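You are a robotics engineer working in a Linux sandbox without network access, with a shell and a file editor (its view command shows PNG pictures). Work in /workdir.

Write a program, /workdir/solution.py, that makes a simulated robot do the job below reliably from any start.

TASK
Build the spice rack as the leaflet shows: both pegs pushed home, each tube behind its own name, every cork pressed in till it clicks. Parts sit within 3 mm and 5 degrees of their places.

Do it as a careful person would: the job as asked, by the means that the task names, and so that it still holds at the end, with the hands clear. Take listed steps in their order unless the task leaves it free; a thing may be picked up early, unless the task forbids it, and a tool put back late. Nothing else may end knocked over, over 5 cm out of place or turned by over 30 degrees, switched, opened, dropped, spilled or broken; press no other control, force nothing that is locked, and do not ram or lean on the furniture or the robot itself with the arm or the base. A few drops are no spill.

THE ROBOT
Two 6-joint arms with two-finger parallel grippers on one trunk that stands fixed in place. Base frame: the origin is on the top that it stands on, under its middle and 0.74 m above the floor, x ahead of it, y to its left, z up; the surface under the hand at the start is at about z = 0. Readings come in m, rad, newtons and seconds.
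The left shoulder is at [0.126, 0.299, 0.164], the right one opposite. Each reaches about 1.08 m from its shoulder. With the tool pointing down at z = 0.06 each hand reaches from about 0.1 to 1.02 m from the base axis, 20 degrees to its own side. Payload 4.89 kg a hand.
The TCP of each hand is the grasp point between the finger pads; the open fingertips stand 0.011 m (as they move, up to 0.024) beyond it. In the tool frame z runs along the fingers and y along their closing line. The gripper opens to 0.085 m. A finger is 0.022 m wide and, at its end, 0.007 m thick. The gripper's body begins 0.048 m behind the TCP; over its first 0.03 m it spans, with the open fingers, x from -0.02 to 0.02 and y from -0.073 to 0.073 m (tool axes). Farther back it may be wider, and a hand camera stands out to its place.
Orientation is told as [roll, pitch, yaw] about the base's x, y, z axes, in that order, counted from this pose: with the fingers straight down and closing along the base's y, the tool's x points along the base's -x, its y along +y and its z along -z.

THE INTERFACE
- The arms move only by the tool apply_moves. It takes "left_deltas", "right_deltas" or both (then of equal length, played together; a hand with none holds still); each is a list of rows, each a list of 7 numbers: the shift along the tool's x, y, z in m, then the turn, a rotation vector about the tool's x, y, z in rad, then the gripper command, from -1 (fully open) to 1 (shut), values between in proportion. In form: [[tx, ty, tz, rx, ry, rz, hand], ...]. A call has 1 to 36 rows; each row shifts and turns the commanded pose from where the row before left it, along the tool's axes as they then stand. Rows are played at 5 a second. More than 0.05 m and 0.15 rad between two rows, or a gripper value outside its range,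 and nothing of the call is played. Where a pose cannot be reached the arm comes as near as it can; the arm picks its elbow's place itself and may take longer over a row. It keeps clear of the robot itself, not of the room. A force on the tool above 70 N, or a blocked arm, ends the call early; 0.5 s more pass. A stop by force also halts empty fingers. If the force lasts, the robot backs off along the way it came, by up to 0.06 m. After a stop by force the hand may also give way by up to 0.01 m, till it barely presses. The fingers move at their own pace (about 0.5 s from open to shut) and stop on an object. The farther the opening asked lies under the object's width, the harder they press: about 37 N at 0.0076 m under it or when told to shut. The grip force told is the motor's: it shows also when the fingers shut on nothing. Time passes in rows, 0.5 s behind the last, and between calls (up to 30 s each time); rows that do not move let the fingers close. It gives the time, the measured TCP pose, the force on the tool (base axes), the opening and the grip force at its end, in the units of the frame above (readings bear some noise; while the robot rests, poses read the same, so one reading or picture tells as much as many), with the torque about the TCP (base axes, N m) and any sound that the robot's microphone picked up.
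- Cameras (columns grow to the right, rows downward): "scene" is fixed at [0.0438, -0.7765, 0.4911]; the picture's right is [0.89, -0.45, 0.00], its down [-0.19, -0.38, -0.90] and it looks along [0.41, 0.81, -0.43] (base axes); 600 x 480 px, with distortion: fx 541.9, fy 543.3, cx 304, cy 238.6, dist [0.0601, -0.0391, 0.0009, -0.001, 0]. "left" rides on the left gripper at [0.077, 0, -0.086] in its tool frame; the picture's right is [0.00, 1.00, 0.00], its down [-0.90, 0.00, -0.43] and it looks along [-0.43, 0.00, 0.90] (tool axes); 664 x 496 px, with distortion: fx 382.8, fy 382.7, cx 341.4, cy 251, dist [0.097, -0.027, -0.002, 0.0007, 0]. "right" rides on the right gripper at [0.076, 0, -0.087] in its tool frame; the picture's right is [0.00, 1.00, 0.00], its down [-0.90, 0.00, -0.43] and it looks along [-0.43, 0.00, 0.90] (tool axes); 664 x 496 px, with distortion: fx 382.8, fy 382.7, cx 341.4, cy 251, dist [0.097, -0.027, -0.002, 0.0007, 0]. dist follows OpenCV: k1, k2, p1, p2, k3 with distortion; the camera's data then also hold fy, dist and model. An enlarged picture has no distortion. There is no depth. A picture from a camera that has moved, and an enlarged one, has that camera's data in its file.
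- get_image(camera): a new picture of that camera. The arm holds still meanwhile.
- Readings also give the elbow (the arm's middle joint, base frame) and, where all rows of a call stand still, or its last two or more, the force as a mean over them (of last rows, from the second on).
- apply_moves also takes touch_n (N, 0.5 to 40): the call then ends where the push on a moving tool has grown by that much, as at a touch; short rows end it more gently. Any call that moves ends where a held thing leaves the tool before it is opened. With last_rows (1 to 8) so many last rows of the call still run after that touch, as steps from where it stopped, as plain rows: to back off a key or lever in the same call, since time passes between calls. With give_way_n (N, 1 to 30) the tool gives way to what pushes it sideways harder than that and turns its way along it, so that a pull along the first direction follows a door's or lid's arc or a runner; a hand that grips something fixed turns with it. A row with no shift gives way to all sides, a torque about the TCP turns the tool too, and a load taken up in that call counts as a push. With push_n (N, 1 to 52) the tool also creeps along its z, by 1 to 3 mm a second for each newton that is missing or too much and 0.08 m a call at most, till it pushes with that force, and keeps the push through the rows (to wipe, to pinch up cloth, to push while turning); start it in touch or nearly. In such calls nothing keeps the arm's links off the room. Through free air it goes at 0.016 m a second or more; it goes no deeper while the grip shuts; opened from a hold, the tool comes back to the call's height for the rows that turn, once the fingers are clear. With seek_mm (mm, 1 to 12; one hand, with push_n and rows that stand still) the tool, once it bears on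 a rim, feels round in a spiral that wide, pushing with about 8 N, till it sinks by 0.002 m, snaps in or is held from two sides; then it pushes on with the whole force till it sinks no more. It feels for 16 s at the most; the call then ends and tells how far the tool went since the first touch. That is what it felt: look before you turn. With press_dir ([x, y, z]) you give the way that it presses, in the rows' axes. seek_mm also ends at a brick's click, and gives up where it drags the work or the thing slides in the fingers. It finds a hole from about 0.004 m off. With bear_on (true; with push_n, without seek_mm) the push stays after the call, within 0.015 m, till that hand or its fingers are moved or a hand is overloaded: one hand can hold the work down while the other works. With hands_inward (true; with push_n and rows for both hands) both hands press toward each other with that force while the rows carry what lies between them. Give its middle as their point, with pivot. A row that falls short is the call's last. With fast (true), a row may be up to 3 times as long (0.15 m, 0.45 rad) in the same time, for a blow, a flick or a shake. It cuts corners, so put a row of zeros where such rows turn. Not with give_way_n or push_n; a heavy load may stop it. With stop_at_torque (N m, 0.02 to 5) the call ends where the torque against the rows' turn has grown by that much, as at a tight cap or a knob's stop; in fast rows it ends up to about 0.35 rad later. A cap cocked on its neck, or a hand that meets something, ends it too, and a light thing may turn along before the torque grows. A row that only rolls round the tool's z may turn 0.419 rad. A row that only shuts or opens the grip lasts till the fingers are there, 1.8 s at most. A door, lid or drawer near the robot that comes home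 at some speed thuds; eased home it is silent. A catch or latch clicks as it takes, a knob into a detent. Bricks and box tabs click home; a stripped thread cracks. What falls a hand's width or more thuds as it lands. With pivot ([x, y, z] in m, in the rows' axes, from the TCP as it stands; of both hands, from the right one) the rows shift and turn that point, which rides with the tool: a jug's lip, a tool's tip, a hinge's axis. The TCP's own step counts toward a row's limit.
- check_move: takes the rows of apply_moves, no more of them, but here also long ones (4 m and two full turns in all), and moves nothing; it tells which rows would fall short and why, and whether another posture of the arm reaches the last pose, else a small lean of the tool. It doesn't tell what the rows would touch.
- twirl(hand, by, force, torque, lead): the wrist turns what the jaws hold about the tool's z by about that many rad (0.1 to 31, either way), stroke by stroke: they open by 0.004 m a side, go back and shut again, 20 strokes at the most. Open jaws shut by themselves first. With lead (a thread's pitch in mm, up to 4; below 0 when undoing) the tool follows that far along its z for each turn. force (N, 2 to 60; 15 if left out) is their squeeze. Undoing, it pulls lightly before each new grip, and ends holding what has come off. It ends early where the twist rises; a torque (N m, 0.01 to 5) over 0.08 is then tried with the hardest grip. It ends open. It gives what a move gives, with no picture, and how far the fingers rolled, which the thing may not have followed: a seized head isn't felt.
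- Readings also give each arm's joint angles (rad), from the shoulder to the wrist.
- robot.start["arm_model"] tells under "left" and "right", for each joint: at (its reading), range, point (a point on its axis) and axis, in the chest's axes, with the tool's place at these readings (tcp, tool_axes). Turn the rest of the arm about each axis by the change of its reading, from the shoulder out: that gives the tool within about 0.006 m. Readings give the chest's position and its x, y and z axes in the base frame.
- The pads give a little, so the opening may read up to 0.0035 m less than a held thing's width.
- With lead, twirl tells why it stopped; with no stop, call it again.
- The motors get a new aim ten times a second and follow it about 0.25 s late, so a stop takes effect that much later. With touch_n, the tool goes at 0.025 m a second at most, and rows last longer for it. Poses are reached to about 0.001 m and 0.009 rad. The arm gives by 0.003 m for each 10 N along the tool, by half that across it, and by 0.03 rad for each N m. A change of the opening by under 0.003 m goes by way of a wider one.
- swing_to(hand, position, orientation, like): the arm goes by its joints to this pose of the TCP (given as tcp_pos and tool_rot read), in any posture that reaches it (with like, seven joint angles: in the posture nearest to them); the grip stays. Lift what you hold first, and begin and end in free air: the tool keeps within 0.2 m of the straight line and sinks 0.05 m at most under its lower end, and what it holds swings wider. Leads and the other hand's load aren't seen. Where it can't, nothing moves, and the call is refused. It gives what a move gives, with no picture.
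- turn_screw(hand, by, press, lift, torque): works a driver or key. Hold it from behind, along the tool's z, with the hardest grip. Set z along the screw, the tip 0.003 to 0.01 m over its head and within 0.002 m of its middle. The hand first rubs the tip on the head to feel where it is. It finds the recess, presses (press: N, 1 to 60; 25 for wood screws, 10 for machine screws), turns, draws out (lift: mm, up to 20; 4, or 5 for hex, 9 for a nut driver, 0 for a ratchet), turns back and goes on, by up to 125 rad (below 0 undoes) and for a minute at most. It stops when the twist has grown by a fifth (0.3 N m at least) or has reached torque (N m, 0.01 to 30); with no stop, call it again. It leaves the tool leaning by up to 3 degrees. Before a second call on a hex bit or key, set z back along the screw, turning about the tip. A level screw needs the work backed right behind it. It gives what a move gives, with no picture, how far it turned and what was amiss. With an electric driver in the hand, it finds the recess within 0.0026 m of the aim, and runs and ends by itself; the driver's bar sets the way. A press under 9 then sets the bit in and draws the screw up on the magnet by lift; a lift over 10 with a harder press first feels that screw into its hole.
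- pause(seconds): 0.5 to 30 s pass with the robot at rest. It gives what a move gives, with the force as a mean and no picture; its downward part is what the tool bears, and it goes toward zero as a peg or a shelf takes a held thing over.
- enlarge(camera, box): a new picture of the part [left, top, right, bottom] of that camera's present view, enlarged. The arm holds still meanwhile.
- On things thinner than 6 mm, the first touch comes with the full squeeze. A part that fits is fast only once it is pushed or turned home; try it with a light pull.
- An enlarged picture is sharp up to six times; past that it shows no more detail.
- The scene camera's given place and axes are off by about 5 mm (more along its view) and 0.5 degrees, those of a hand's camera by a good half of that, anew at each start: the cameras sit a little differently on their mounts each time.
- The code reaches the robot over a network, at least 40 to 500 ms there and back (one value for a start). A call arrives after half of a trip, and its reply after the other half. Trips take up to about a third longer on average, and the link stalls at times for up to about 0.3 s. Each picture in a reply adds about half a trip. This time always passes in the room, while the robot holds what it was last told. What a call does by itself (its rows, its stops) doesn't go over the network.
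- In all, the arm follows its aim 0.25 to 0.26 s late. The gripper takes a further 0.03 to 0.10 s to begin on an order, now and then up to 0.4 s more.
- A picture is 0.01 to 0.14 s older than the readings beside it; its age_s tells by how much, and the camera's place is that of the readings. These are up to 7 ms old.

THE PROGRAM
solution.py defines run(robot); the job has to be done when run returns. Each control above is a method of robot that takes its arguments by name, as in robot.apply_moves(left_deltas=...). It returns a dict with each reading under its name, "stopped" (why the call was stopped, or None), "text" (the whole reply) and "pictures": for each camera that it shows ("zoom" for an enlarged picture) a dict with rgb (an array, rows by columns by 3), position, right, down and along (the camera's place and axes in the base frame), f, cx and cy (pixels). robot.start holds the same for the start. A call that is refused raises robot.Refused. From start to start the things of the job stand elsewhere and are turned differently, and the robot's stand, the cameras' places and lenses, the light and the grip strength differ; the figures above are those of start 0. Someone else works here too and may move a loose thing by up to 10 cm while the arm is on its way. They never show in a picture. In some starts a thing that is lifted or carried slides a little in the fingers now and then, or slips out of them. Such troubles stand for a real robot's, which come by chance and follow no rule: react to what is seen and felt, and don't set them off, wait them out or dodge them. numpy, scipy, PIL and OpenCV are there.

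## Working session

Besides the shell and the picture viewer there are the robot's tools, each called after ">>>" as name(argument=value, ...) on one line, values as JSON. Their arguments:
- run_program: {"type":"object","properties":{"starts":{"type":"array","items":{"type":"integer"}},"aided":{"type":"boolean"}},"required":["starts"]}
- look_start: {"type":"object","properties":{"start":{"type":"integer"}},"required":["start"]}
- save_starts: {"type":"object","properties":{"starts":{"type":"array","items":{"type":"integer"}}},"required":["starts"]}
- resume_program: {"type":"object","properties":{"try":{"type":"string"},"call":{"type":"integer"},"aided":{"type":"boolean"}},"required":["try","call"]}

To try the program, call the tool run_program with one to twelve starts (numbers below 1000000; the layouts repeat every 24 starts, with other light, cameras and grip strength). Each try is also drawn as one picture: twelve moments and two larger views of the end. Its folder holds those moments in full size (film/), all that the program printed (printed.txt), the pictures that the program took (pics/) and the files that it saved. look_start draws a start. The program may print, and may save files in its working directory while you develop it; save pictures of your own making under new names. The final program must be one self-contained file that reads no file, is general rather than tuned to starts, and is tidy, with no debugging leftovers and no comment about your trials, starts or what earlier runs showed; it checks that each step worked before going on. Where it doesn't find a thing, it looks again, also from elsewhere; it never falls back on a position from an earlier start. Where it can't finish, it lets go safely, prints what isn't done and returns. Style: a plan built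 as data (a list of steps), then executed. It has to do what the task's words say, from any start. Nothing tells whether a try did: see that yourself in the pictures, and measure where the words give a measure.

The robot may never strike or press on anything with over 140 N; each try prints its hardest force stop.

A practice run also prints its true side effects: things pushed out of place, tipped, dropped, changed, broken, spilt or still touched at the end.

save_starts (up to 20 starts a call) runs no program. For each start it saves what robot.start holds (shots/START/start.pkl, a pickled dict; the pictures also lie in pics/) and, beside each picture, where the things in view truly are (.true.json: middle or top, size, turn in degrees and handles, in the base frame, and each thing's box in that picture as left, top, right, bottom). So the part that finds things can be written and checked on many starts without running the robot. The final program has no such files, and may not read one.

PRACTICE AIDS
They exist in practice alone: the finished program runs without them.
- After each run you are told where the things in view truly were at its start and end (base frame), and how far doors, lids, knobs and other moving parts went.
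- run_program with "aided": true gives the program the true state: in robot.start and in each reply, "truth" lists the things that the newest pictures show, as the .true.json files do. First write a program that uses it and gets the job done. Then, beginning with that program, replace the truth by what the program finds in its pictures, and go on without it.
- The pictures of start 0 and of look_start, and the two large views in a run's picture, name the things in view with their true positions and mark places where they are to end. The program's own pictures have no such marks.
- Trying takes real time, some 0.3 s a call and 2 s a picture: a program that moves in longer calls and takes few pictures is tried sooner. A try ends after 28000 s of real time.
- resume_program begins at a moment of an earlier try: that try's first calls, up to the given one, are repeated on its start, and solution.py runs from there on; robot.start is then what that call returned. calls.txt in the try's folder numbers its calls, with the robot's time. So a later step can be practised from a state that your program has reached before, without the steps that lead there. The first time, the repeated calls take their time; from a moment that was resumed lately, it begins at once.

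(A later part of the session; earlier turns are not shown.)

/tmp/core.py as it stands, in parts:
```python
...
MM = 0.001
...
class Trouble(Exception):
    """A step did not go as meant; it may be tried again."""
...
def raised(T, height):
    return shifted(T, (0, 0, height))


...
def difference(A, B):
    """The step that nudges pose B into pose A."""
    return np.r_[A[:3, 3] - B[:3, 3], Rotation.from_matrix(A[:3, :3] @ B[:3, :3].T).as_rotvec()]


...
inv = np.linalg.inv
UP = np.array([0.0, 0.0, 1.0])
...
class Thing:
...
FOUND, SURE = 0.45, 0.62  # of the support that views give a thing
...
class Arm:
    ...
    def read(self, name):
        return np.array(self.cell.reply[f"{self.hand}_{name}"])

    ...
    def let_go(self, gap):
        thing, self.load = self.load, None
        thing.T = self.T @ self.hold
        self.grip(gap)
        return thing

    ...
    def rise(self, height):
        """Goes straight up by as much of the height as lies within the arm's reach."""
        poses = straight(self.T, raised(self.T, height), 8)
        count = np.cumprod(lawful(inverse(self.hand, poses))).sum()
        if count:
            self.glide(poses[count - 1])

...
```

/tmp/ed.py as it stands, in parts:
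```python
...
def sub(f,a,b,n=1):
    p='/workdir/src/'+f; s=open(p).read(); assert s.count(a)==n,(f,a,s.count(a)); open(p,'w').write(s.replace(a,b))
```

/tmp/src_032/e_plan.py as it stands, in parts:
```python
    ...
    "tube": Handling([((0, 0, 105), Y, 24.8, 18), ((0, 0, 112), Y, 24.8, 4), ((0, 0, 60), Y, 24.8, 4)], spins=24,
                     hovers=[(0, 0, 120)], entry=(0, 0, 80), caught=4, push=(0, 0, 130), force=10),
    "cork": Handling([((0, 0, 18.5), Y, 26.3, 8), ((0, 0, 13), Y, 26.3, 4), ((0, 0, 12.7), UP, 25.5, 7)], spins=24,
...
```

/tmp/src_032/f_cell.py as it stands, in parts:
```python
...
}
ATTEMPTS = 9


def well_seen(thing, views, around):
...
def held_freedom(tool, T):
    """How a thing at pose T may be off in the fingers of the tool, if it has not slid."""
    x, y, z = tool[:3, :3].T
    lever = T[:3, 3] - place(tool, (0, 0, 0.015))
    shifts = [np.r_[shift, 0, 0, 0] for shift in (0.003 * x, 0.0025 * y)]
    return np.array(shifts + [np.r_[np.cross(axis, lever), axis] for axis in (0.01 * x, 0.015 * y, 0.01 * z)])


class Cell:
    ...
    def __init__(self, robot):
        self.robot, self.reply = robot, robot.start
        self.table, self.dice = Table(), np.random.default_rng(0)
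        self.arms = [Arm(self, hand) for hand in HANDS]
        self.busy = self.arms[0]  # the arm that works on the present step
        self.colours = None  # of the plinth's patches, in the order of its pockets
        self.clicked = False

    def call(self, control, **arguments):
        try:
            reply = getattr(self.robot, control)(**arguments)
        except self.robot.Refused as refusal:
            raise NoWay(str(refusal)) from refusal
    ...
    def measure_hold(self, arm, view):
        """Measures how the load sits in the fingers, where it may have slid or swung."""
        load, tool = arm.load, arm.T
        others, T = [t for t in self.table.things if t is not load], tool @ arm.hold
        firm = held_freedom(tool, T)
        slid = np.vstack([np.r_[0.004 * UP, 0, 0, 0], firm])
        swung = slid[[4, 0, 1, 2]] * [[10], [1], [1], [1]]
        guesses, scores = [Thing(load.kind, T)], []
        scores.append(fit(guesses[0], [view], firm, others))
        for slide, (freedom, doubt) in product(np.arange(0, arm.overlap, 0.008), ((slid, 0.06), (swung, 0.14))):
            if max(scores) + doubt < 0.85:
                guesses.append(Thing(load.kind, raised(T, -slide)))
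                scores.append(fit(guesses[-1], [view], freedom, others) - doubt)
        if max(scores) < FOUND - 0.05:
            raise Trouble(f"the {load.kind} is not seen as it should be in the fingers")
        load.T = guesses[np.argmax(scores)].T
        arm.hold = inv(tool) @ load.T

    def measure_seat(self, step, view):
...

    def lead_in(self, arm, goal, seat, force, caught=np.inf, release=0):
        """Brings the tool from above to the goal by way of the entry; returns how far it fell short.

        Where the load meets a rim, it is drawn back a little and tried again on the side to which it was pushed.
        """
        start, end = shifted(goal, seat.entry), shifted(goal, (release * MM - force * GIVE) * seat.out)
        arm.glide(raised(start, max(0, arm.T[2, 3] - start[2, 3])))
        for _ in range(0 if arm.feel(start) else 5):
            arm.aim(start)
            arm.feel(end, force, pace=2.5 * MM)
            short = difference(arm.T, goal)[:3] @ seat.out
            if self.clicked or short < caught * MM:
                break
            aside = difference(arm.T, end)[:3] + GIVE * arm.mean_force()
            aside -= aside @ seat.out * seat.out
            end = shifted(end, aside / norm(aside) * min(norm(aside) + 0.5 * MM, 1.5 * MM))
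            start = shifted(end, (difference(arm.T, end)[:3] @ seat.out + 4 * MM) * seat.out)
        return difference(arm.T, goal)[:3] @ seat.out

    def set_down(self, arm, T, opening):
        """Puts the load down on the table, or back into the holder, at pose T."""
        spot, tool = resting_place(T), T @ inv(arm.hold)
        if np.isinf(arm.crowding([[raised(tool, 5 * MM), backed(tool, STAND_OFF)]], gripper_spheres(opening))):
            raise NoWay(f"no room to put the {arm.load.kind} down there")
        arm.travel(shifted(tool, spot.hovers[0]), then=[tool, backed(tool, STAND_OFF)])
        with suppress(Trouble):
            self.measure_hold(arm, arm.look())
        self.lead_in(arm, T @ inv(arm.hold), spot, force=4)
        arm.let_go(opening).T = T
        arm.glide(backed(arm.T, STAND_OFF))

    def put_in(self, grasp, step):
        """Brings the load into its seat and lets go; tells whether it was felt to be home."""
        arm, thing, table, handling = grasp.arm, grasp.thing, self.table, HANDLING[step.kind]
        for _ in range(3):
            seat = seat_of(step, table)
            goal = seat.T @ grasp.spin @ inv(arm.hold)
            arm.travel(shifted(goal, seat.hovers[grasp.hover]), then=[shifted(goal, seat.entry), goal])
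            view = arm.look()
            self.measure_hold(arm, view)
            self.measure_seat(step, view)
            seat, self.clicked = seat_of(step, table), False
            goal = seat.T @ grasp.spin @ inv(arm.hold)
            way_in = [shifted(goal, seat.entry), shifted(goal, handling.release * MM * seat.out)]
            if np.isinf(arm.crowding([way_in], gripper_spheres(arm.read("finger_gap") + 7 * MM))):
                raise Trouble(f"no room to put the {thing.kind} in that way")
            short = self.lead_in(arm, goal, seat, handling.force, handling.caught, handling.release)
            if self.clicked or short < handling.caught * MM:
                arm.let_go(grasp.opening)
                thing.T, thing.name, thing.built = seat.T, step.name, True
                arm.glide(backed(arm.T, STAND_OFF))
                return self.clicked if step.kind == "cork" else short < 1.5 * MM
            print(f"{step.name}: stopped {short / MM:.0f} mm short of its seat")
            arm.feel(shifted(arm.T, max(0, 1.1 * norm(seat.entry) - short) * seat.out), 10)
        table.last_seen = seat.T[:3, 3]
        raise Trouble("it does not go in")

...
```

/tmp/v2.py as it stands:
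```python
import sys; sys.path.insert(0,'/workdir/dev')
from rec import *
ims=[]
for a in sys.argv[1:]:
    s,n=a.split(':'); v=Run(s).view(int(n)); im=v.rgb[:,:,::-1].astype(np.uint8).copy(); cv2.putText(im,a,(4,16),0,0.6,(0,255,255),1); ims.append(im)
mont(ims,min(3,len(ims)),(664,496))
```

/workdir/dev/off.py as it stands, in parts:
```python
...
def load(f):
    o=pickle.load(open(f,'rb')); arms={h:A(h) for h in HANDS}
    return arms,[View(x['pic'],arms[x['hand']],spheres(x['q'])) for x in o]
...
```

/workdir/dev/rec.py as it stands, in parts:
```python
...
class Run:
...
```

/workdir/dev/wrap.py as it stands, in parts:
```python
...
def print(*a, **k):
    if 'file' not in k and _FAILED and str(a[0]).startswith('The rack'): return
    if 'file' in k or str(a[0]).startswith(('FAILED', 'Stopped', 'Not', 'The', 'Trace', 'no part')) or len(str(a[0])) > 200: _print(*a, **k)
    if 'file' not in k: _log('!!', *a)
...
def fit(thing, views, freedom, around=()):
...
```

```bash
cd /workdir && cat > dev/holdtune.py <<'E'
import pickle,numpy as np
np.set_printoptions(precision=1,suppress=True,linewidth=200)
D=pickle.load(open('/tmp/holdset0.pkl','rb'))+pickle.load(open('/tmp/holdset1.pkl','rb'))
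BASE={'cork':-0.3,'tube':0,'upright':0,'rail':0}
def truth(c): return c['d'][2]+c['short']-BASE[c['kind']]
def usable(c): return c['kind'] in BASE and c['lean']<=15 and (c['snap'] if c['kind']=='cork' else c['short']<9 and c['rims']<5)
def old(c):
    return max(c['res'],key=lambda r:r[2]-{'firm':0,'slid':.06,'swung':.14}[r[0]])
def make(ds,dw,b,t,nofirm=False):
    def f(c):
        def cost(r):
            d=r[3]
            return r[2]-{'firm':9*nofirm,'slid':ds,'swung':dw}[r[0]]-min(0.1,b*abs(d[0])+t*abs(d[4]))
        return max(c['res'],key=cost)
    return f
def report(name,f):
    s=name.ljust(34)
    for k in BASE:
        C=[c for c in D if c['kind']==k and usable(c)]; R=[f(c) for c in C]
        e=np.array([r[3][2]-truth(c) for r,c in zip(R,C)]); dx=np.array([r[3][0] for r in R]); tl=np.array([r[3][4] for r in R])
        s+=f' | {k} z {e.std():.2f} >2:{(abs(e)>2).sum():2d} dx {dx.std():.2f} >2:{(abs(dx)>2).sum():2d} t>10:{(abs(tl)>10).sum():2d}'
    print(s)
if __name__=='__main__':
    print({k:sum(c['kind']==k and usable(c) for c in D) for k in BASE})
    report('old',old)
    for a in [(.06,.14,0,0),(.03,.14,0,0),(0,.14,0,0),(0,.14,0,0,True),(.03,.1,.01,.002),(.04,.1,.02,.002),(.03,.1,.02,.003),(.02,.08,.02,.002),(.05,.1,.03,.003),(0,.08,.02,.002,True)]: report(str(a),make(*a))
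    for k in BASE:
        for c in D:
            if c['kind']==k and usable(c) and abs(truth(c))>1.8:
                print(k,c['run'],c['v'],'truth %.1f'%truth(c),' ; '.join(f'{r[0]} {r[2]:.2f} {r[3][[0,2,4]]}' for r in [c['res'][0]]+[max([r for r in c['res'] if r[0]==n],key=lambda r:r[2]) for n in ('slid','swung')]))
E
python3 dev/holdtune.py
```

```text
{'cork': 212, 'tube': 222, 'upright': 106, 'rail': 53}
old                                | cork z 0.72 >2: 7 dx 0.74 >2: 7 t>10:22 | tube z 0.69 >2: 7 dx 0.68 >2: 5 t>10: 6 | upright z 0.32 >2: 1 dx 0.84 >2: 2 t>10: 8 | rail z 0.88 >2: 2 dx 0.49 >2: 0 t>10: 1
(0.06, 0.14, 0, 0)                 | cork z 0.72 >2: 7 dx 0.74 >2: 7 t>10:22 | tube z 0.69 >2: 7 dx 0.68 >2: 5 t>10: 6 | upright z 0.32 >2: 1 dx 0.84 >2: 2 t>10: 8 | rail z 0.88 >2: 2 dx 0.49 >2: 0 t>10: 1
(0.03, 0.14, 0, 0)                 | cork z 0.72 >2: 6 dx 0.73 >2: 7 t>10:23 | tube z 0.66 >2: 6 dx 0.67 >2: 4 t>10: 5 | upright z 0.18 >2: 0 dx 0.84 >2: 2 t>10: 7 | rail z 0.90 >2: 2 dx 0.49 >2: 0 t>10: 1
(0, 0.14, 0, 0)                    | cork z 0.85 >2: 6 dx 0.74 >2: 5 t>10:31 | tube z 0.72 >2: 4 dx 0.65 >2: 2 t>10: 5 | upright z 0.35 >2: 0 dx 0.87 >2: 3 t>10: 6 | rail z 1.00 >2: 2 dx 0.56 >2: 0 t>10: 2
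(0, 0.14, 0, 0, True)              | cork z 0.82 >2: 4 dx 0.75 >2: 5 t>10:32 | tube z 0.78 >2: 5 dx 0.69 >2: 3 t>10: 6 | upright z 0.40 >2: 0 dx 0.87 >2: 3 t>10: 7 | rail z 1.06 >2: 2 dx 0.56 >2: 0 t>10: 2
(0.03, 0.1, 0.01, 0.002)           | cork z 0.66 >2: 4 dx 0.69 >2: 6 t>10:20 | tube z 0.40 >2: 3 dx 0.63 >2: 3 t>10: 3 | upright z 0.30 >2: 1 dx 0.85 >2: 2 t>10: 7 | rail z 0.88 >2: 2 dx 0.49 >2: 0 t>10: 1
(0.04, 0.1, 0.02, 0.002)           | cork z 0.70 >2: 4 dx 0.68 >2: 5 t>10:20 | tube z 0.45 >2: 4 dx 0.63 >2: 3 t>10: 3 | upright z 0.30 >2: 1 dx 0.85 >2: 2 t>10: 7 | rail z 0.88 >2: 2 dx 0.49 >2: 0 t>10: 1
(0.03, 0.1, 0.02, 0.003)           | cork z 0.64 >2: 3 dx 0.66 >2: 5 t>10:20 | tube z 0.41 >2: 3 dx 0.60 >2: 2 t>10: 2 | upright z 0.20 >2: 0 dx 0.85 >2: 2 t>10: 7 | rail z 0.88 >2: 2 dx 0.49 >2: 0 t>10: 1
(0.02, 0.08, 0.02, 0.002)          | cork z 0.64 >2: 2 dx 0.64 >2: 4 t>10:20 | tube z 0.42 >2: 3 dx 0.60 >2: 2 t>10: 2 | upright z 0.21 >2: 0 dx 0.84 >2: 2 t>10: 7 | rail z 0.90 >2: 2 dx 0.47 >2: 0 t>10: 1
(0.05, 0.1, 0.03, 0.003)           | cork z 0.67 >2: 4 dx 0.67 >2: 5 t>10:20 | tube z 0.45 >2: 4 dx 0.62 >2: 3 t>10: 2 | upright z 0.45 >2: 2 dx 0.83 >2: 2 t>10: 7 | rail z 0.88 >2: 2 dx 0.49 >2: 0 t>10: 1
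(0, 0.08, 0.02, 0.002, True)       | cork z 0.77 >2: 1 dx 0.70 >2: 3 t>10:23 | tube z 0.51 >2: 3 dx 0.61 >2: 1 t>10: 2 | upright z 0.41 >2: 0 dx 0.87 >2: 3 t>10: 7 | rail z 1.03 >2: 2 dx 0.52 >2: 0 t>10: 1
cork 027_start162 78 truth -2.4 firm 0.56 [-1.6 -0.  -0.1] ; slid 0.53 [ 0.7 -3.2 -2.9] ; swung 0.58 [ -1.2  -1.1 -87.1]
cork 032_start244 76 truth 3.9 firm 0.61 [ 0.4  0.  -3.3] ; slid 0.68 [-2.   4.1 -3.9] ; swung 0.68 [ -2.1   4.2 -19.4]
cork 033_start256 73 truth 3.7 firm 0.49 [ 1.9 -0.  -4.5] ; slid 0.46 [-1.   4.5 -2.4] ; swung 0.45 [  -1.5    4.5 -107.8]
cork 033_start258 153 truth -2.2 firm 0.49 [-1.9 -0.   1.8] ; slid 0.51 [-0.2 -2.5  3.3] ; swung 0.60 [ -1.2  -1.7 -84. ]
cork 032_start243 68 truth -3.1 firm 0.55 [-3.3 -0.  -2.9] ; slid 0.59 [-1.4 -2.4 -7.9] ; swung 0.56 [  -2.5   -1.7 -120.1]
cork 032_start247 75 truth 2.0 firm 0.58 [ 1.4 -0.   4.1] ; slid 0.60 [-0.7  3.2  8.3] ; swung 0.64 [-0.7  2.6 29.9]
cork 032_start249 73 truth -4.6 firm 0.43 [-2.4 -0.  -4.3] ; slid 0.59 [ 0.5 -4.1 -3.7] ; swung 0.57 [ -0.   -3.6 -22.5]
cork 033_start257 127 truth 3.6 firm 0.56 [ 1.9 -0.  -1.8] ; slid 0.61 [-0.1  3.4 -1.2] ; swung 0.69 [ -0.3   3.4 -53.1]
cork 033_start261 71 truth 1.9 firm 0.58 [ 0.4 -0.  -8.5] ; slid 0.58 [ 0.4  0.  -8.6] ; swung 0.58 [ -0.2   0.8 -37.7]
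tube 027_start159 62 truth 6.2 firm 0.79 [  2.5   0.  -17.4] ; slid 0.82 [ 0.9  3.8 -8.3] ; swung 0.79 [  1.3   3.1 -12.4]
tube 027_start162 41 truth 3.5 firm 0.73 [  0.8   0.  -11.7] ; slid 0.75 [-0.5  2.8 -2.4] ; swung 0.75 [-0.4  2.8 -2.6]
tube 027_start162 61 truth 3.3 firm 0.77 [ 1.8 -0.  -9.8] ; slid 0.79 [ 0.6  2.5 -1.5] ; swung 0.80 [ 0.7  2.3 -1.9]
tube 027_start166 69 truth 10.6 firm 0.56 [ 0.8 -0.  13.9] ; slid 0.73 [ -0.1   9.4 -13.8] ; swung 0.68 [ -0.7  10.6 -10.7]
tube 027_start166 102 truth 27.4 firm 0.49 [1.8 0.  0.6] ; slid 0.74 [-0.1 26.3 -4.6] ; swung 0.74 [ 0.2 25.8 -7.1]
tube 029_start169 60 truth 3.1 firm 0.76 [ 1.5 -0.  -5.1] ; slid 0.78 [ 0.6  2.6 -2.2] ; swung 0.65 [-2.7  7.5 19.9]
tube 029_start182 51 truth 7.0 firm 0.71 [ 2.9 -0.  -8.4] ; slid 0.78 [0.7 5.6 0.5] ; swung 0.80 [0.  7.  4.9]
tube 032_start244 45 truth 2.3 firm 0.78 [ 1.5 -0.  -9.4] ; slid 0.79 [ 1.2  0.6 -6.6] ; swung 0.78 [ 0.6  1.9 -4.4]
tube 033_start253 79 truth 3.2 firm 0.76 [ 0.4  0.  -1.1] ; slid 0.80 [-0.5  2.3  1.6] ; swung 0.80 [-0.2  1.9 -0.6]
tube 029_start170 49 truth 2.5 firm 0.72 [0.2 0.  0.6] ; slid 0.73 [-1.6  3.6 10.3] ; swung 0.74 [ 0.6 -1.  -1.4]
tube 032_start247 42 truth 12.7 firm 0.58 [ -0.1   0.  -15.3] ; slid 0.81 [ 0.3 12.3  8.8] ; swung 0.62 [  0.4  -0.4 -26.3]
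tube 033_start255 57 truth 11.1 firm 0.57 [1.1 0.  7.2] ; slid 0.76 [ -0.4  10.4 -14.1] ; swung 0.76 [ -0.4  10.5 -16.2]
upright 027_start162 17 truth 2.8 firm 0.74 [  1.9   0.  -24.6] ; slid 0.81 [0.7 3.2 0.2] ; swung 0.82 [0.7 3.2 1. ]
upright 029_start182 29 truth 29.3 firm 0.45 [  0.4  -0.  -24.5] ; slid 0.82 [-0.6 29.4  4.9] ; swung 0.67 [  0.4  23.2 -64.2]
upright 030_start186 29 truth 2.5 firm 0.78 [ 1.1  0.  24.1] ; slid 0.83 [ 0.4  1.9 37.7] ; swung 0.81 [ 0.1  2.6 44.6]
upright 033_start258 31 truth 3.5 firm 0.76 [-0.2 -0.  -9.6] ; slid 0.83 [-1.7  3.4  8.2] ; swung 0.83 [-1.7  3.4  8.6]
upright 027_start167 17 truth 19.9 firm 0.35 [ 3.9 -0.  15.7] ; slid 0.79 [ -1.5  19.7 -29.9] ; swung 0.79 [ -1.5  19.7 -30.8]
upright 030_start203 24 truth 3.4 firm 0.70 [  1.1  -0.  -25.1] ; slid 0.82 [-0.8  3.2 -0.7] ; swung 0.80 [-0.9  3.5 -1.2]
upright 031_start211 17 truth 20.0 firm 0.42 [ 1.7  0.  13.4] ; slid 0.76 [-0.4 19.9 33.5] ; swung 0.80 [ 0.8 20.  62.3]
upright 032_start247 17 truth 27.1 firm 0.43 [ 2.7  0.  -6.9] ; slid 0.83 [  1.5  27.4 -21.3] ; swung 0.79 [  0.9  26.2 -52.9]
rail 030_start200 34 truth 5.4 firm 0.85 [-0.3  0.   0.1] ; slid 0.85 [-0.  -0.5  3.8] ; swung 0.85 [-0.  -0.5  3.9]
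rail 033_start253 31 truth 4.1 firm 0.77 [ 3.8  0.  31.2] ; slid 0.88 [ 1.2  3.8 -2.3] ; swung 0.88 [ 1.2  3.8 -2.6]
rail 033_start256 29 truth 3.5 firm 0.76 [-0.3 -0.   3.5] ; slid 0.77 [-0.5  0.4  0.5] ; swung 0.77 [-0.5  0.4  0.2]
rail 033_start257 35 truth 4.5 firm 0.61 [ 3.7  0.  34.9] ; slid 0.86 [ 0.4  4.5 -1. ] ; swung 0.86 [ 0.4  4.5 -0.8]
```

```bash
cd /workdir && for a in "029_start169 73" "029_start182 51" "029_start182 69" "032_start240 43" "025_start124 153" "027_start159 62" "033_start258 136"; do set -- $a; echo "## $a"; grep -A16 "HOLD tube v$2 " runs/$1/log.txt | grep -v "fit \|yaw" | cut -c1-100 | head -10; done
```

```text
## 029_start169 73
   HOLD tube v73 [ 0.7  1.   0.  -4.8  2.4  0. ]
   call 458 t=803 left lead_in F=[ 0.1 -0.3 -0.7] gap=0.025
   call 463 t=814 left lead_in F=[ 1.3 -0.8  0.6] gap=0.025 stopped in row 32 (left hand): the force
   rim F=[ 1.5 -0.5  1.4]
   call 469 t=820 left lead_in F=[1.9 2.5 0. ] gap=0.025 stopped in row 7 (left hand): the force on 
   call 470 t=822 left g F=[3.4 1.8 0.9] gap=0.025
   rim F=[3.4 1.8 0.9]
   call 475 t=828 left lead_in F=[0.9 0.9 5.5] gap=0.025
   short 0.1
   out 2.0
## 029_start182 51
   HOLD tube v51 [ 0.3  0.1  6.6 -3.1  2.4  0. ]
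   call 318 t=695 left lead_in F=[-0.1  0.4  0.2] gap=0.025
   call 323 t=708 left lead_in F=[-1.6 -0.5 -0.9] gap=0.025 stopped in row 33 (left hand): the force
   rim F=[-0.2 -0.7  0.3]
   call 329 t=717 left lead_in F=[ 0.4 -0.1  0.1] gap=0.025 stopped in row 5 (left hand): the force 
   short 0.4
   out 1.3
== tube 2 call 332 t=721
pick tube tube 2 at [352.6 474.   74.6] left cost 0.3 lean 0 call 334
   call 337 t=734 left pick F=[-0.1 -0.5  0.1] gap=0.0408
## 029_start182 69
   HOLD tube v69 [-0.4  0.3  0.   7.7  1.8 -0. ]
   call 444 t=972 left lead_in F=[ 0.5 -0.7 -1. ] gap=0.0247
   call 449 t=985 left lead_in F=[-0.2 -0.9  0. ] gap=0.0247 stopped in row 34 (left hand): the forc
   rim F=[-2.6  0.6  0.5]
   call 455 t=994 left lead_in F=[-0.8  0.5  5.8] gap=0.0247
   short -0.3
   out 1.8
== cork 1 call 458 t=998
pick cork  at [ 312.8 -215.2   12.5] left cost 0.2 lean 0 call 460
   call 463 t=1008 left pick F=[-1.   0.2 -0.4] gap=0.0431
## 032_start240 43
   HOLD tube v43 [ 0.1  0.3  0.  -5.7  3.8 -0. ]
   call 246 t=463 left lead_in F=[-0.6 -0.4 -0.2] gap=0.0249
   call 251 t=476 left lead_in F=[0.6 1.3 2.3] gap=0.0249 stopped in row 33 (left hand): the force o
   rim F=[0.7 1.6 1.3]
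   call 257 t=484 left lead_in F=[-0.8 -0.2 -0.9] gap=0.0249 stopped in row 5 (left hand): the force
   call 258 t=485 left g F=[-0.5  3.7 -0.3] gap=0.0249
   rim F=[-0.5  3.7 -0.3]
   call 263 t=492 left lead_in F=[-0.7  0.5  6.1] gap=0.0249
   short -0.5
   out 2.0
## 025_start124 153
   HOLD tube v153 [  1.6  -0.6   0.   -4.  -13.4  -0.1]
   call 682 t=1124 left lead_in F=[-0.4 -0.2  0.9] gap=0.0245
   call 687 t=1135 left lead_in F=[-0.1  2.6  0.3] gap=0.0245 stopped in row 32 (left hand): the for
   short 10.3
!! tube 7: stopped 10 mm short of its seat
   call 688 t=1139 left put_in F=[-0.8  0.8 -0.7] gap=0.0245
   HOLD tube v154 [ 0.  -0.7  0.  -0.2 -3.7 -0. ]
## 027_start159 62
   HOLD tube v62 [  2.5  -1.3   0.    0.5 -17.4  -0. ]
   call 315 t=532 left lead_in F=[ 0.1 -0.2 -0.9] gap=0.025
   call 320 t=544 left lead_in F=[ 0.6 -0.1  2.2] gap=0.025 stopped in row 34 (left hand): the force
   short 6.2
!! tube 1: stopped 6 mm short of its seat
   call 321 t=548 left put_in F=[-0.8 -0.2  0.2] gap=0.025
   HOLD tube v63 [-0.3  0.2  0.  -4.5 -1.  -0.1]
## 033_start258 136
   HOLD tube v136 [  0.4   1.8   0.1 -20.2 -15.3   2.7]
   call 753 t=1505 left lead_in F=[ 0.8  0.4 -0.9] gap=0.0254
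   call 758 t=1511 left lead_in F=[-0.1  0.9  1.3] gap=0.0249 stopped in row 5 (left hand): the forc
   rim F=[-0.1 -0.4  0.7]
   call 764 t=1518 left lead_in F=[-0.9  0.1  1. ] gap=0.0249 stopped in row 5 (left hand): the forc
   rim F=[ 0.  -0.5  0.5]
   call 770 t=1526 left lead_in F=[-0.5 -0.1  1.7] gap=0.0249 stopped in row 5 (left hand): the forc
   rim F=[ 0.9 -0.1  1.7]
```

```bash
cd /workdir && for s in 252 255 261; do echo "## $s"; grep "^==\|yaw\|^pick" runs/033_start$s/log.txt | sed -n '/== tube 1/,$p' | awk '/^== tube|^== cork/{print; next} /yaw/{print}' | cut -c1-90 | awk '{k=$4" "$5; if ($1=="==") {printf "\n%s %s %s: ", $2,$3,$5} else {gsub(/[(,]/,""); n=($4=="red")?7:6; printf "%s:%s=%s@%s ", $2, substr($4,1,4), $n+0, $(n+2)}}' | cut -c1-420; echo; done
```

```text
## 252

tube 1 305: 314:red=-92@0.2) 
tube 2 325: 334:oreg=-92@0.2) 
tube 3 342: 351:turm=-92@0.2) 
tube 4 362: 371:caju=-92@0.2) 
tube 5 382: 391:garl=-92@0.2) 
tube 6 402: 411:caye=-92@0.2) 
tube 7 422: 431:curr=-93@0.2) 438:curr=-92@0.16) 439:curr=-93@0.08) 
cork 1 442: 
cork 2 458: 
cork 3 500: 
cork 4 540: 
cork 5 577: 
cork 6 641: 682:caye=-93@0.08) 
cork 7 684: 751:curr=-92@0.08) 

## 255

tube 1 274: 285:red=-94@0.2) 
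tube 2 296: 305:oreg=-97@0.2) 308:oreg=-98@0.16) 309:oreg=-97@0.16) 
tube 3 316: 325:turm=-98@0.2) 331:turm=-97@0.16) 332:turm=-98@0.16) 
tube 4 336: 343:caju=-95@0.09) 345:caju=-103@0.19) 347:caju=-102@0.19) 351:caju=-103@0.16) 352:caju=-102@0.16) 
tube 5 356: 365:garl=-98@0.2) 
tube 6 376: 385:caye=-97@0.2) 387:caye=-98@0.2) 388:caye=-97@0.16) 
tube 7 396: 405:curr=-97@0.2) 407:curr=-98@0.2) 409:curr=-97@0.16) 410:curr=-98@0.16) 412:curr=-97@0.16) 413:curr=-98@0.08) 
cork 1 416: 
cork 2 458: 
cork 3 478: 
cork 4 519: 
cork 5 539: 634:garl=-97@0.08) 
cork 6 637: 
cork 7 697: 

## 261

tube 1 300: 311:red=-87@0.2) 
tube 2 322: 331:oreg=-87@0.2) 
tube 3 342: 351:turm=-88@0.2) 353:turm=-87@0.2) 354:turm=-88@0.16) 355:turm=-87@0.16) 
tube 4 362: 371:caju=-88@0.2) 375:caju=-87@0.16) 
tube 5 382: 391:garl=-87@0.2) 399:garl=-91@0.08) 
tube 6 402: 411:caye=-88@0.2) 417:caye=-87@0.08) 
tube 7 420: 429:curr=-87@0.2) 432:curr=-88@0.16) 434:curr=-87@0.16) 436:curr=-88@0.16) 437:curr=-87@0.08) 
cork 1 440: 458:red=-90@0.08) 
cork 2 460: 
cork 3 480: 
cork 4 535: 
cork 5 555: 
cork 6 575: 
cork 7 597: 
```

```bash
cd /workdir && python3 - <<'E'
import sys; sys.path.insert(0,'/tmp')
from ed import sub
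sub('f_cell.py','''        guesses, scores = [Thing(load.kind, T)], []
        scores.append(fit(guesses[0], [view], firm, others))
        for slide, (freedom, doubt) in product(np.arange(0, arm.overlap, 0.008), ((slid, 0.06), (swung, 0.14))):
            if max(scores) + doubt < 0.85:
                guesses.append(Thing(load.kind, raised(T, -slide)))
                scores.append(fit(guesses[-1], [view], freedom, others) - doubt)
        if max(scores) < FOUND - 0.05:
            raise Trouble(f"the {load.kind} is not seen as it should be in the fingers")
        load.T = guesses[np.argmax(scores)].T
        arm.hold = inv(tool) @ load.T
''','''        rated = []
        for slide, (freedom, doubt) in [(0, (firm, 0)), *product(np.arange(0, arm.overlap, 0.008), ways)]:
            guess = Thing(load.kind, raised(load.T, -slide))
            score = fit(guess, [view], freedom, others)
            aside = abs((guess.middle - load.middle) @ tool[:3, 0])
            tilt = abs(difference(guess.T, load.T)[3:] @ tool[:3, 1])
            rated.append((score - doubt - min(0.1, 20 * aside + 3 * tilt), score, guess.T))
        _, score, T = max(rated, key=lambda row: row[0])
        if score < FOUND - 0.05:
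            raise Trouble(f"the {load.kind} is not seen as it should be in the fingers")
        load.T, arm.hold = T, inv(tool) @ T
''')
sub('f_cell.py','''        """Measures how the load sits in the fingers, where it may have slid or swung."""
        load, tool = arm.load, arm.T
        others, T = [t for t in self.table.things if t is not load], tool @ arm.hold
        firm = held_freedom(tool, T)
        slid = np.vstack([np.r_[0.004 * UP, 0, 0, 0], firm])
        swung = slid[[4, 0, 1, 2]] * [[10], [1], [1], [1]]
''','''        """Measures how the load sits in the fingers, where it may have slid or swung.

        To the camera a short slide looks much like a shift with a tilt, which is the less likely of the two.
        """
        load, tool = arm.load, arm.T
        load.T, others = tool @ arm.hold, [t for t in self.table.things if t is not load]
        firm = held_freedom(tool, load.T)
        slid = np.vstack([np.r_[0.004 * UP, 0, 0, 0], firm])
        ways = (slid, 0.02), (slid[[4, 0, 1, 2]] * [[10], [1], [1], [1]], 0.08)
''')
sub('f_cell.py','''def lead_in(self, arm, goal, seat, force, caught=np.inf, release=0):''','''def lead_in(self, arm, goal, seat, force, release=0):''')
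sub('f_cell.py','''            if self.clicked or short < caught * MM:
                break''','''            if self.clicked or short < release * MM + SUNK:
                break''')
sub('f_cell.py','''handling.force, handling.caught, handling.release)''','''handling.force, handling.release)''')
sub('f_cell.py','''        self.lead_in(arm, T @ inv(arm.hold), spot, force=4)
        arm.let_go(opening).T = T
''','''        self.clicked = False
        if self.lead_in(arm, T @ inv(arm.hold), spot, force=4) > 2 * SUNK:
            arm.rise(0.03)
            raise Trouble(f"something is in the way where the {arm.load.kind} was to be put down")
        arm.let_go(opening).T = T
''')
sub('f_cell.py','''ATTEMPTS = 9
''','''ATTEMPTS = 9
SUNK = 7 * MM  # a part that stops farther than this from its goal has met a rim
''')
sub('e_plan.py','entry=(0, 0, 80), caught=4,','entry=(0, 0, 80), caught=14,')
E
sed -n '/== upright 1/,$p' runs/033_start254/log.txt | grep -v "call \|yaw" | cut -c1-170 | head -40; python3 - <<'E'
exec(open('/workdir/dev/rec.py').read().split("if __name__")[0])
R=Run('033_start254'); print(len(R.vrec))
for f in R.fits:
    if f[1]=='measure_hold': print(f[5],[(k,(Thing(k,T).middle*1e3).round(),T[2,2].round(2)) for k,T in f[8] if k in('upright',)]); 
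E
python3 /tmp/v2.py 033_start254:17 033_start254:18 033_start254:19 033_start254:20
```

```text
   fit measure_part upright v[16] s=0.79 d=[ 0.6  0.1 -0.   0.  -0.   6.5]
!! INJECT upright 1 row 13/19 at [302. 276. 200.]
!! upright 1: the upright slipped out of the fingers
   fit take_stock leaflet v[17, 18, 19] s=0.93 d=[-0.1  0.7 -0.  -0.2 -0.   0.7]
   fit take_stock rail v[17, 18, 19] s=0.92 d=[ 0.3  1.   0.1  0.2  0.  -1. ]
   fit take_stock holder v[17, 18, 19] s=0.74 d=[-0.  -0.3 -0.  -0.2 -0.   0.9]
   fit take_stock tube v[17, 18, 19] s=0.76 d=[ 0.1 -0.   0.   0.   0.   0. ]
   fit take_stock tube v[17, 18, 19] s=0.76 d=[-0.4 -0.4 -0.1  0.   0.   0. ]
   fit take_stock tube v[17, 18, 19] s=0.75 d=[-0.6 -0.2 -0.1  0.   0.   0. ]
   fit take_stock tube v[17, 18, 19] s=0.79 d=[-0.3 -0.6 -0.1  0.   0.   0. ]
   fit take_stock tube v[17, 18, 19] s=0.80 d=[-0.3 -0.5 -0.1  0.   0.   0. ]
   fit take_stock tube v[17, 18, 19] s=0.78 d=[-0.2 -0.4 -0.   0.   0.   0. ]
   fit take_stock tube v[17, 18, 19] s=0.72 d=[ 0.2 -0.2  0.   0.   0.   0. ]
   fit take_stock peg v[17, 18, 19] s=0.67 d=[-0.   0.4 -0.   2.2  0.1 -8.6]
   fit take_stock peg v[17, 18, 19] s=0.54 d=[-0.   0.6 -0.  -1.6 -0.   6.6]
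   fit take_stock cork v[17, 18, 19] s=0.87 d=[-0.6  0.1 -0.2  0.   0.   0. ]
   fit take_stock cork v[17, 18, 19] s=0.73 d=[0.1 1.  0.  0.  0.  0. ]
   fit take_stock cork v[17, 18, 19] s=0.60 d=[-0.3 -0.5 -0.1  0.   0.   0. ]
   fit follow_rack plinth v[17, 18, 19] s=0.77 d=[ 0.1  0.4  0.  -0.3 -0.   1. ]
stock {'plinth': 1, 'leaflet': 1, 'rail': 1, 'block': 1, 'holder': 1, 'tube': 7, 'upright': 2, 'peg': 2, 'cork': 7} [  20. -498.] [740. 688.]
   fit measure_part upright v[20] s=0.82 d=[ 0.3 -1.1 -0.   0.  -0.  14.2]
!! upright 1: no room for the left arm at its goal
   fit measure_hold upright v[21] s=0.82 d=[ 0.2 -0.7  0.   2.1  1.1  0.9]
   HOLD upright v21 [ 0.2 -0.7  0.   2.1  1.1  0.9]
   short -0.0
   fit measure_part upright v[22] s=0.86 d=[-0.7 -0.3 -0.   0.  -0.  -7.9]
!! upright 1: no room for the right arm at its goal
   fit measure_hold upright v[23] s=0.81 d=[-0.1 -0.1  0.  -0.9 -3.  -1.2]
   HOLD upright v23 [-0.1 -0.1  0.  -0.9 -3.  -1.2]
   short 0.1
   fit measure_part upright v[24] s=0.86 d=[-0.2 -1.2  0.   0.   0.  11. ]
!! upright 1: no room for the right arm at its goal
   fit measure_hold upright v[25] s=0.82 d=[ 0.5 -0.  -0.   0.9  0.7 -2.8]
   HOLD upright v25 [ 0.5 -0.  -0.   0.9  0.7 -2.8]
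   short -0.1
   fit measure_part upright v[26] s=0.84 d=[ 1.3 -0.9  0.  -0.  -0.   4.8]
!! upright 1: no room for the left arm at its goal
   fit measure_hold upright v[27] s=0.80 d=[-0.1 -1.1  0.  -3.3  1.7  1.8]
   HOLD upright v27 [-0.1 -1.1  0.  -3.3  1.7  1.8]
   short -0.1
36
[21] [('upright', array([289., 328.,  26.]), np.float64(-0.41))]
[23] [('upright', array([289., 328.,  26.]), np.float64(-0.41))]
[25] [('upright', array([289., 328.,  26.]), np.float64(-0.41))]
[27] [('upright', array([289., 328.,  26.]), np.float64(-0.41))]
[29] [('upright', array([289., 328.,  26.]), np.float64(-0.41))]
[31] [('upright', array([289., 328.,  26.]), np.float64(-0.41))]
[33] [('upright', array([289., 328.,  26.]), np.float64(-0.41))]
[35] [('upright', array([289., 328.,  26.]), np.float64(-0.41))]
```

View /workdir/dev/a.png

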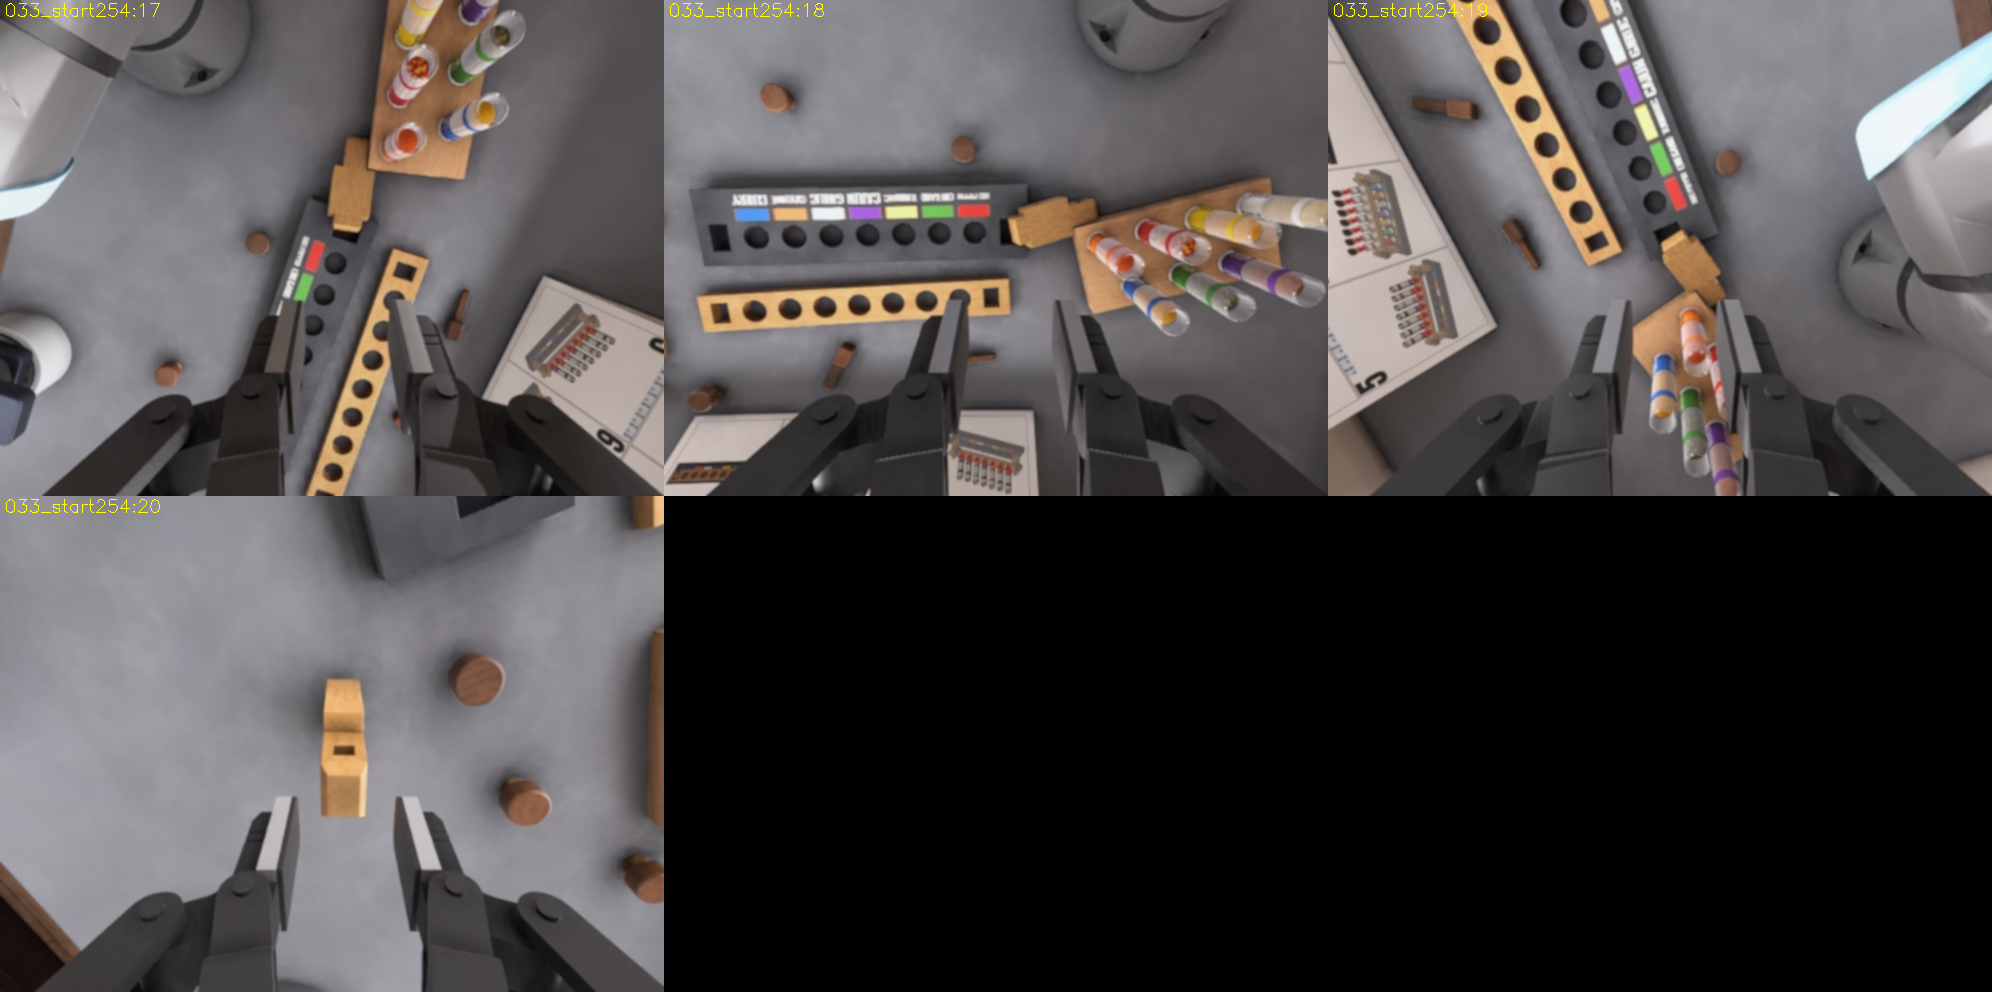

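```bash
cd /workdir && cat dev/t_drop.py | head -50; sed -n '/== upright 2/,$p' runs/033_start259/log.txt | grep -v "take_stock\|yaw\|stands_out" | cut -c1-190 | head -70
```

```text
"""planner on randomly dropped parts: t_drop.py KIND N SEED [near]"""
import sys; args=sys.argv[1:]; sys.argv=sys.argv[:1]
exec(open('/workdir/dev/t_plan.py').read().split('def sim')[0])
import glob,re
kind,n,seed=args[0],int(args[1]),int(args[2]); near=len(args)>3
rng=np.random.default_rng(seed); S=[int(re.findall(r'\d+',f)[0]) for f in sorted(glob.glob('/tmp/found*.pkl'))]
res=Counter()
for k in range(n):
    s=S[rng.integers(len(S))]
    F=pickle.load(open(f'/tmp/found{s}.pkl','rb')); c=C(); tb=c.table; tb.things=[Thing(*t) for t in F['things']]; tb.low,tb.high=F['low'],F['high']
    tb.things[0].name='plinth'; steps=[st for st in PLAN if st.kind==kind]; stop=steps[rng.integers(len(steps))]
    for st in PLAN:
        L=[t for t in tb.all(st.kind) if not t.built]
        if st is stop: break
        L[0].T=seat_of(st,tb).T; L[0].built=True; L[0].name=st.name
    th=L[0]; seat=seat_of(st,tb); p0=th.middle; ri=rng.integers(len(RESTS[kind]))
    while True:
        u=rng.uniform(); p=(p0*u+seat.T[:3,3]*(1-u))[:2]+rng.normal(0,.07,2)
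        th.T=flat(*p,0,rng.uniform(0,6.28))@RESTS[kind][ri][0]
        d=distance_to([t for t in tb.things if t is not th],th.points).min()
        if d>0 and (d<.012 or not near) and (p>tb.low+.02).all() and (p<tb.high-.03).all() and sphere_gaps(th.points,0,np.vstack([TRUNK,*FEET.values()])).min()>0: break
    t0=time.time(); out=''; T0=th.T; r='loop'
    for hop in range(3):
        g,rp=best_way(c.arms,tb,[th],seat)
        if g is None:
            try: a,T,w=best_drag(c.arms,tb,th); out+=' drag'; th.T=shifted(th.T,w); continue
            except Trouble: r='none'; break
        out+=f' {g.arm.hand[0]}{g.cost:.1f}/{np.degrees(np.arccos(np.clip(-g.hold[2,2],-1,1))):.0f}w{g.width*1e3:.0f}'
        if rp is None: r='drag' if 'drag' in out else 'ok'; break
        th.T=rp.T@g.spin
    res[r]+=1
    if r!='ok' or '-v' in args or time.time()-t0>40: print(s,st.name,ri,(T0[:2,3]*1e3).round(),f'd{d*1e3:.0f}','%.0fs'%(time.time()-t0),out,r,flush=True)
print(res)
== upright 2 call 76 t=135
pick upright  at [208.8  48.6  50.5] left cost 0.1 lean 0 call 78
   fit measure_part upright v[19] s=0.76 d=[ 0.4  0.   0.   0.   0.  -0.9]
   call 81 t=143 left pick F=[0.3 0.7 0.5] gap=0.0338
   call 83 t=146 left pick F=[ 0.4 -0.5  0.3] gap=0.018
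!! INJECT upright 2 row 12/15 at [ 312. -105.  154.]
!! upright 2: the upright slipped out of the fingers
   fit follow_rack plinth v[20, 21, 22] s=0.82 d=[-0.1 -1.1 -0.  -0.2  0.   0.8]
stock {'plinth': 1, 'leaflet': 1, 'rail': 1, 'block': 1, 'holder': 1, 'tube': 7, 'upright': 2, 'peg': 2, 'cork': 7} [  20. -546.] [740. 638.]
pick upright  at [ 312.1 -105.6   74.5] right cost 0.1 lean 0 call 100
   fit measure_part upright v[23] s=0.52 d=[ 2.5 -0.5  0.  -0.2  0.3 66.2]
   call 103 t=212 right pick F=[ 0.1  0.8 -0.5] gap=0.0339
   call 105 t=215 right pick F=[ -1.4   2.3 -11.2] gap=0.0179 stopped in row 7 (right hand): the force on the tool changed by as much as was asked; the commanded pose now l
   call 106 t=216 right pick F=[ 0.3 -0.2 -0.2] gap=0.0179 stopped in row 2 (right hand): the force on the tool changed by as much as was asked; the commanded pose now l
!! upright 2: the upright does not come free
pick upright  at [ 308.9 -105.9   97.4] left cost 0.6 lean 0 call 112
   fit measure_part upright v[24] s=0.33 d=[  0.5  -5.1   0.   -0.5   0.2 228.4]
!! upright 2: the upright is not where it was
   fit follow_rack plinth v[25, 26, 27] s=0.82 d=[ 0.6  0.3  0.2 -0.8  0.   3.2]
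stock {'plinth': 1, 'leaflet': 1, 'rail': 1, 'block': 1, 'holder': 1, 'tube': 7, 'upright': 2, 'peg': 2, 'cork': 7} [  20. -546.] [740. 638.]
pick upright  at [ 310.7 -106.2   74.5] right cost 0.1 lean 0 call 127
   fit measure_part upright v[28] s=0.48 d=[  1.    0.7   0.    0.    0.1 -19.3]
   call 130 t=293 right pick F=[-0.7  0.   0.3] gap=0.0343
   call 132 t=296 right pick F=[-0.2 -0.4 -0.1] gap=0.018
   call 134 t=299 right travel F=[ 0.3  0.  -0.1] gap=0.0 stopped in row 12 (right hand): the held thing left the tool; the commanded pose is now the measured one
!! upright 2: the upright slipped out of the fingers
   fit follow_rack plinth v[29, 30, 31] s=0.79 d=[-0.1  0.3 -0.  -0.3 -0.   1. ]
stock {'plinth': 1, 'leaflet': 1, 'rail': 1, 'block': 1, 'holder': 1, 'tube': 7, 'upright': 2, 'peg': 2, 'cork': 7} [  20. -546.] [740. 638.]
pick upright  at [289.7 108.3  46. ] right cost 3.2 lean 45 call 147
   fit measure_part upright v[32] s=0.27 d=[ 4.2  3.2 -4.2 -2.  -0.  -2. ]
!! upright 2: the upright is not where it was
   fit follow_rack plinth v[33, 34, 35] s=0.80 d=[ 0.1  1.1  0.   0.1  0.  -0.4]
stock {'plinth': 1, 'leaflet': 1, 'rail': 1, 'block': 1, 'holder': 1, 'tube': 7, 'upright': 1, 'peg': 2, 'cork': 7} [  20. -546.] [740. 638.]
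   fit follow_rack plinth v[33, 34, 35] s=0.81 d=[ 0.  -0.   0.  -0.   0.   0.1]
   out None
   fallen_in []
   fit follow_rack plinth v8 s=0.74 d=[-0.3  0.1  0.   0.   0.  -5.3]
stock {'plinth': 1, 'leaflet': 1, 'rail': 1, 'block': 1, 'holder': 1, 'tube': 7, 'upright': 1, 'peg': 2, 'cork': 7} [  20. -546.] [740. 638.]
   fit follow_rack plinth v8 s=0.74 d=[-0.   0.   0.   0.   0.  -0.2]
   out None
   fallen_in []
   fit follow_rack plinth v8 s=0.77 d=[-0.  -0.3  0.   0.   0.   0.6]
stock {'plinth': 1, 'leaflet': 1, 'rail': 1, 'block': 1, 'holder': 1, 'tube': 7, 'upright': 2, 'peg': 2, 'cork': 7} [  20. -546.] [740. 638.]
pick-drag upright [399.1 448.7  37. ]
!! upright 2: no way to grip the upright, nor to draw it out
stock {'plinth': 1, 'leaflet': 1, 'rail': 1, 'block': 1, 'holder': 1, 'tube': 7, 'upright': 1, 'peg': 2, 'cork': 7} [  20. -546.] [740. 638.]
   fit follow_rack plinth v[52, 53, 54] s=0.73 d=[-0.5  0.2 -0.1 -0.8 -0.   3.1]
   out None
   fallen_in []
   fit follow_rack plinth v8 s=0.75 d=[-0.1 -0.4  0.   0.  -0.  -2.3]
stock {'plinth': 1, 'leaflet': 1, 'rail': 1, 'block': 1, 'holder': 1, 'tube': 7, 'upright': 1, 'peg': 2, 'cork': 7} [  20. -546.] [740. 638.]
   fit follow_rack plinth v8 s=0.75 d=[-0.  0. -0.  0. -0. -0.]
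   out None
   fallen_in []
   fit follow_rack plinth v8 s=0.78 d=[ 0.1 -0.2  0.   0.  -0.  -1.7]
stock {'plinth': 1, 'leaflet': 1, 'rail': 1, 'block': 1, 'holder': 1, 'tube': 7, 'upright': 1, 'peg': 2, 'cork': 7} [  20. -546.] [740. 638.]
   fit follow_rack plinth v8 s=0.78 d=[ 0. -0.  0. -0.  0.  0.]
   out None
   fallen_in []
   fit follow_rack plinth v8 s=0.76 d=[-0.3 -0.1  0.   0.   0.   2.7]
stock {'plinth': 1, 'leaflet': 1, 'rail': 1, 'block': 1, 'holder': 1, 'tube': 7, 'upright': 2, 'peg': 2, 'cork': 7} [  20. -546.] [740. 638.]
pick-drag upright [678.5 238.7   9. ]
!! upright 2: no way to grip the upright, nor to draw it out
stock {'plinth': 1, 'leaflet': 1, 'rail': 1, 'block': 1, 'holder': 1, 'tube': 6, 'upright': 1, 'peg': 2, 'cork': 7} [  20. -546.] [740. 638.]
   fit follow_rack plinth v[79, 80, 81] s=0.69 d=[-0.6  1.2 -0.5 -0.6  0.4  2. ]
   out None
   fallen_in []
   fit follow_rack plinth v8 s=0.74 d=[-1.2 -0.4  0.  -0.   0.  -3.3]
stock {'plinth': 1, 'leaflet': 1, 'rail': 1, 'block': 1, 'holder': 1, 'tube': 7, 'upright': 1, 'peg': 2, 'cork': 7} [  20. -546.] [740. 638.]
   fit follow_rack plinth v8 s=0.74 d=[ 0.2  0.  -0.  -0.   0.  -1.2]
```

```bash
cd /workdir && python3 /tmp/v2.py 033_start259:20 033_start259:21 033_start259:23 033_start259:24 033_start259:30 033_start259:33
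```

```text
(no output)
```

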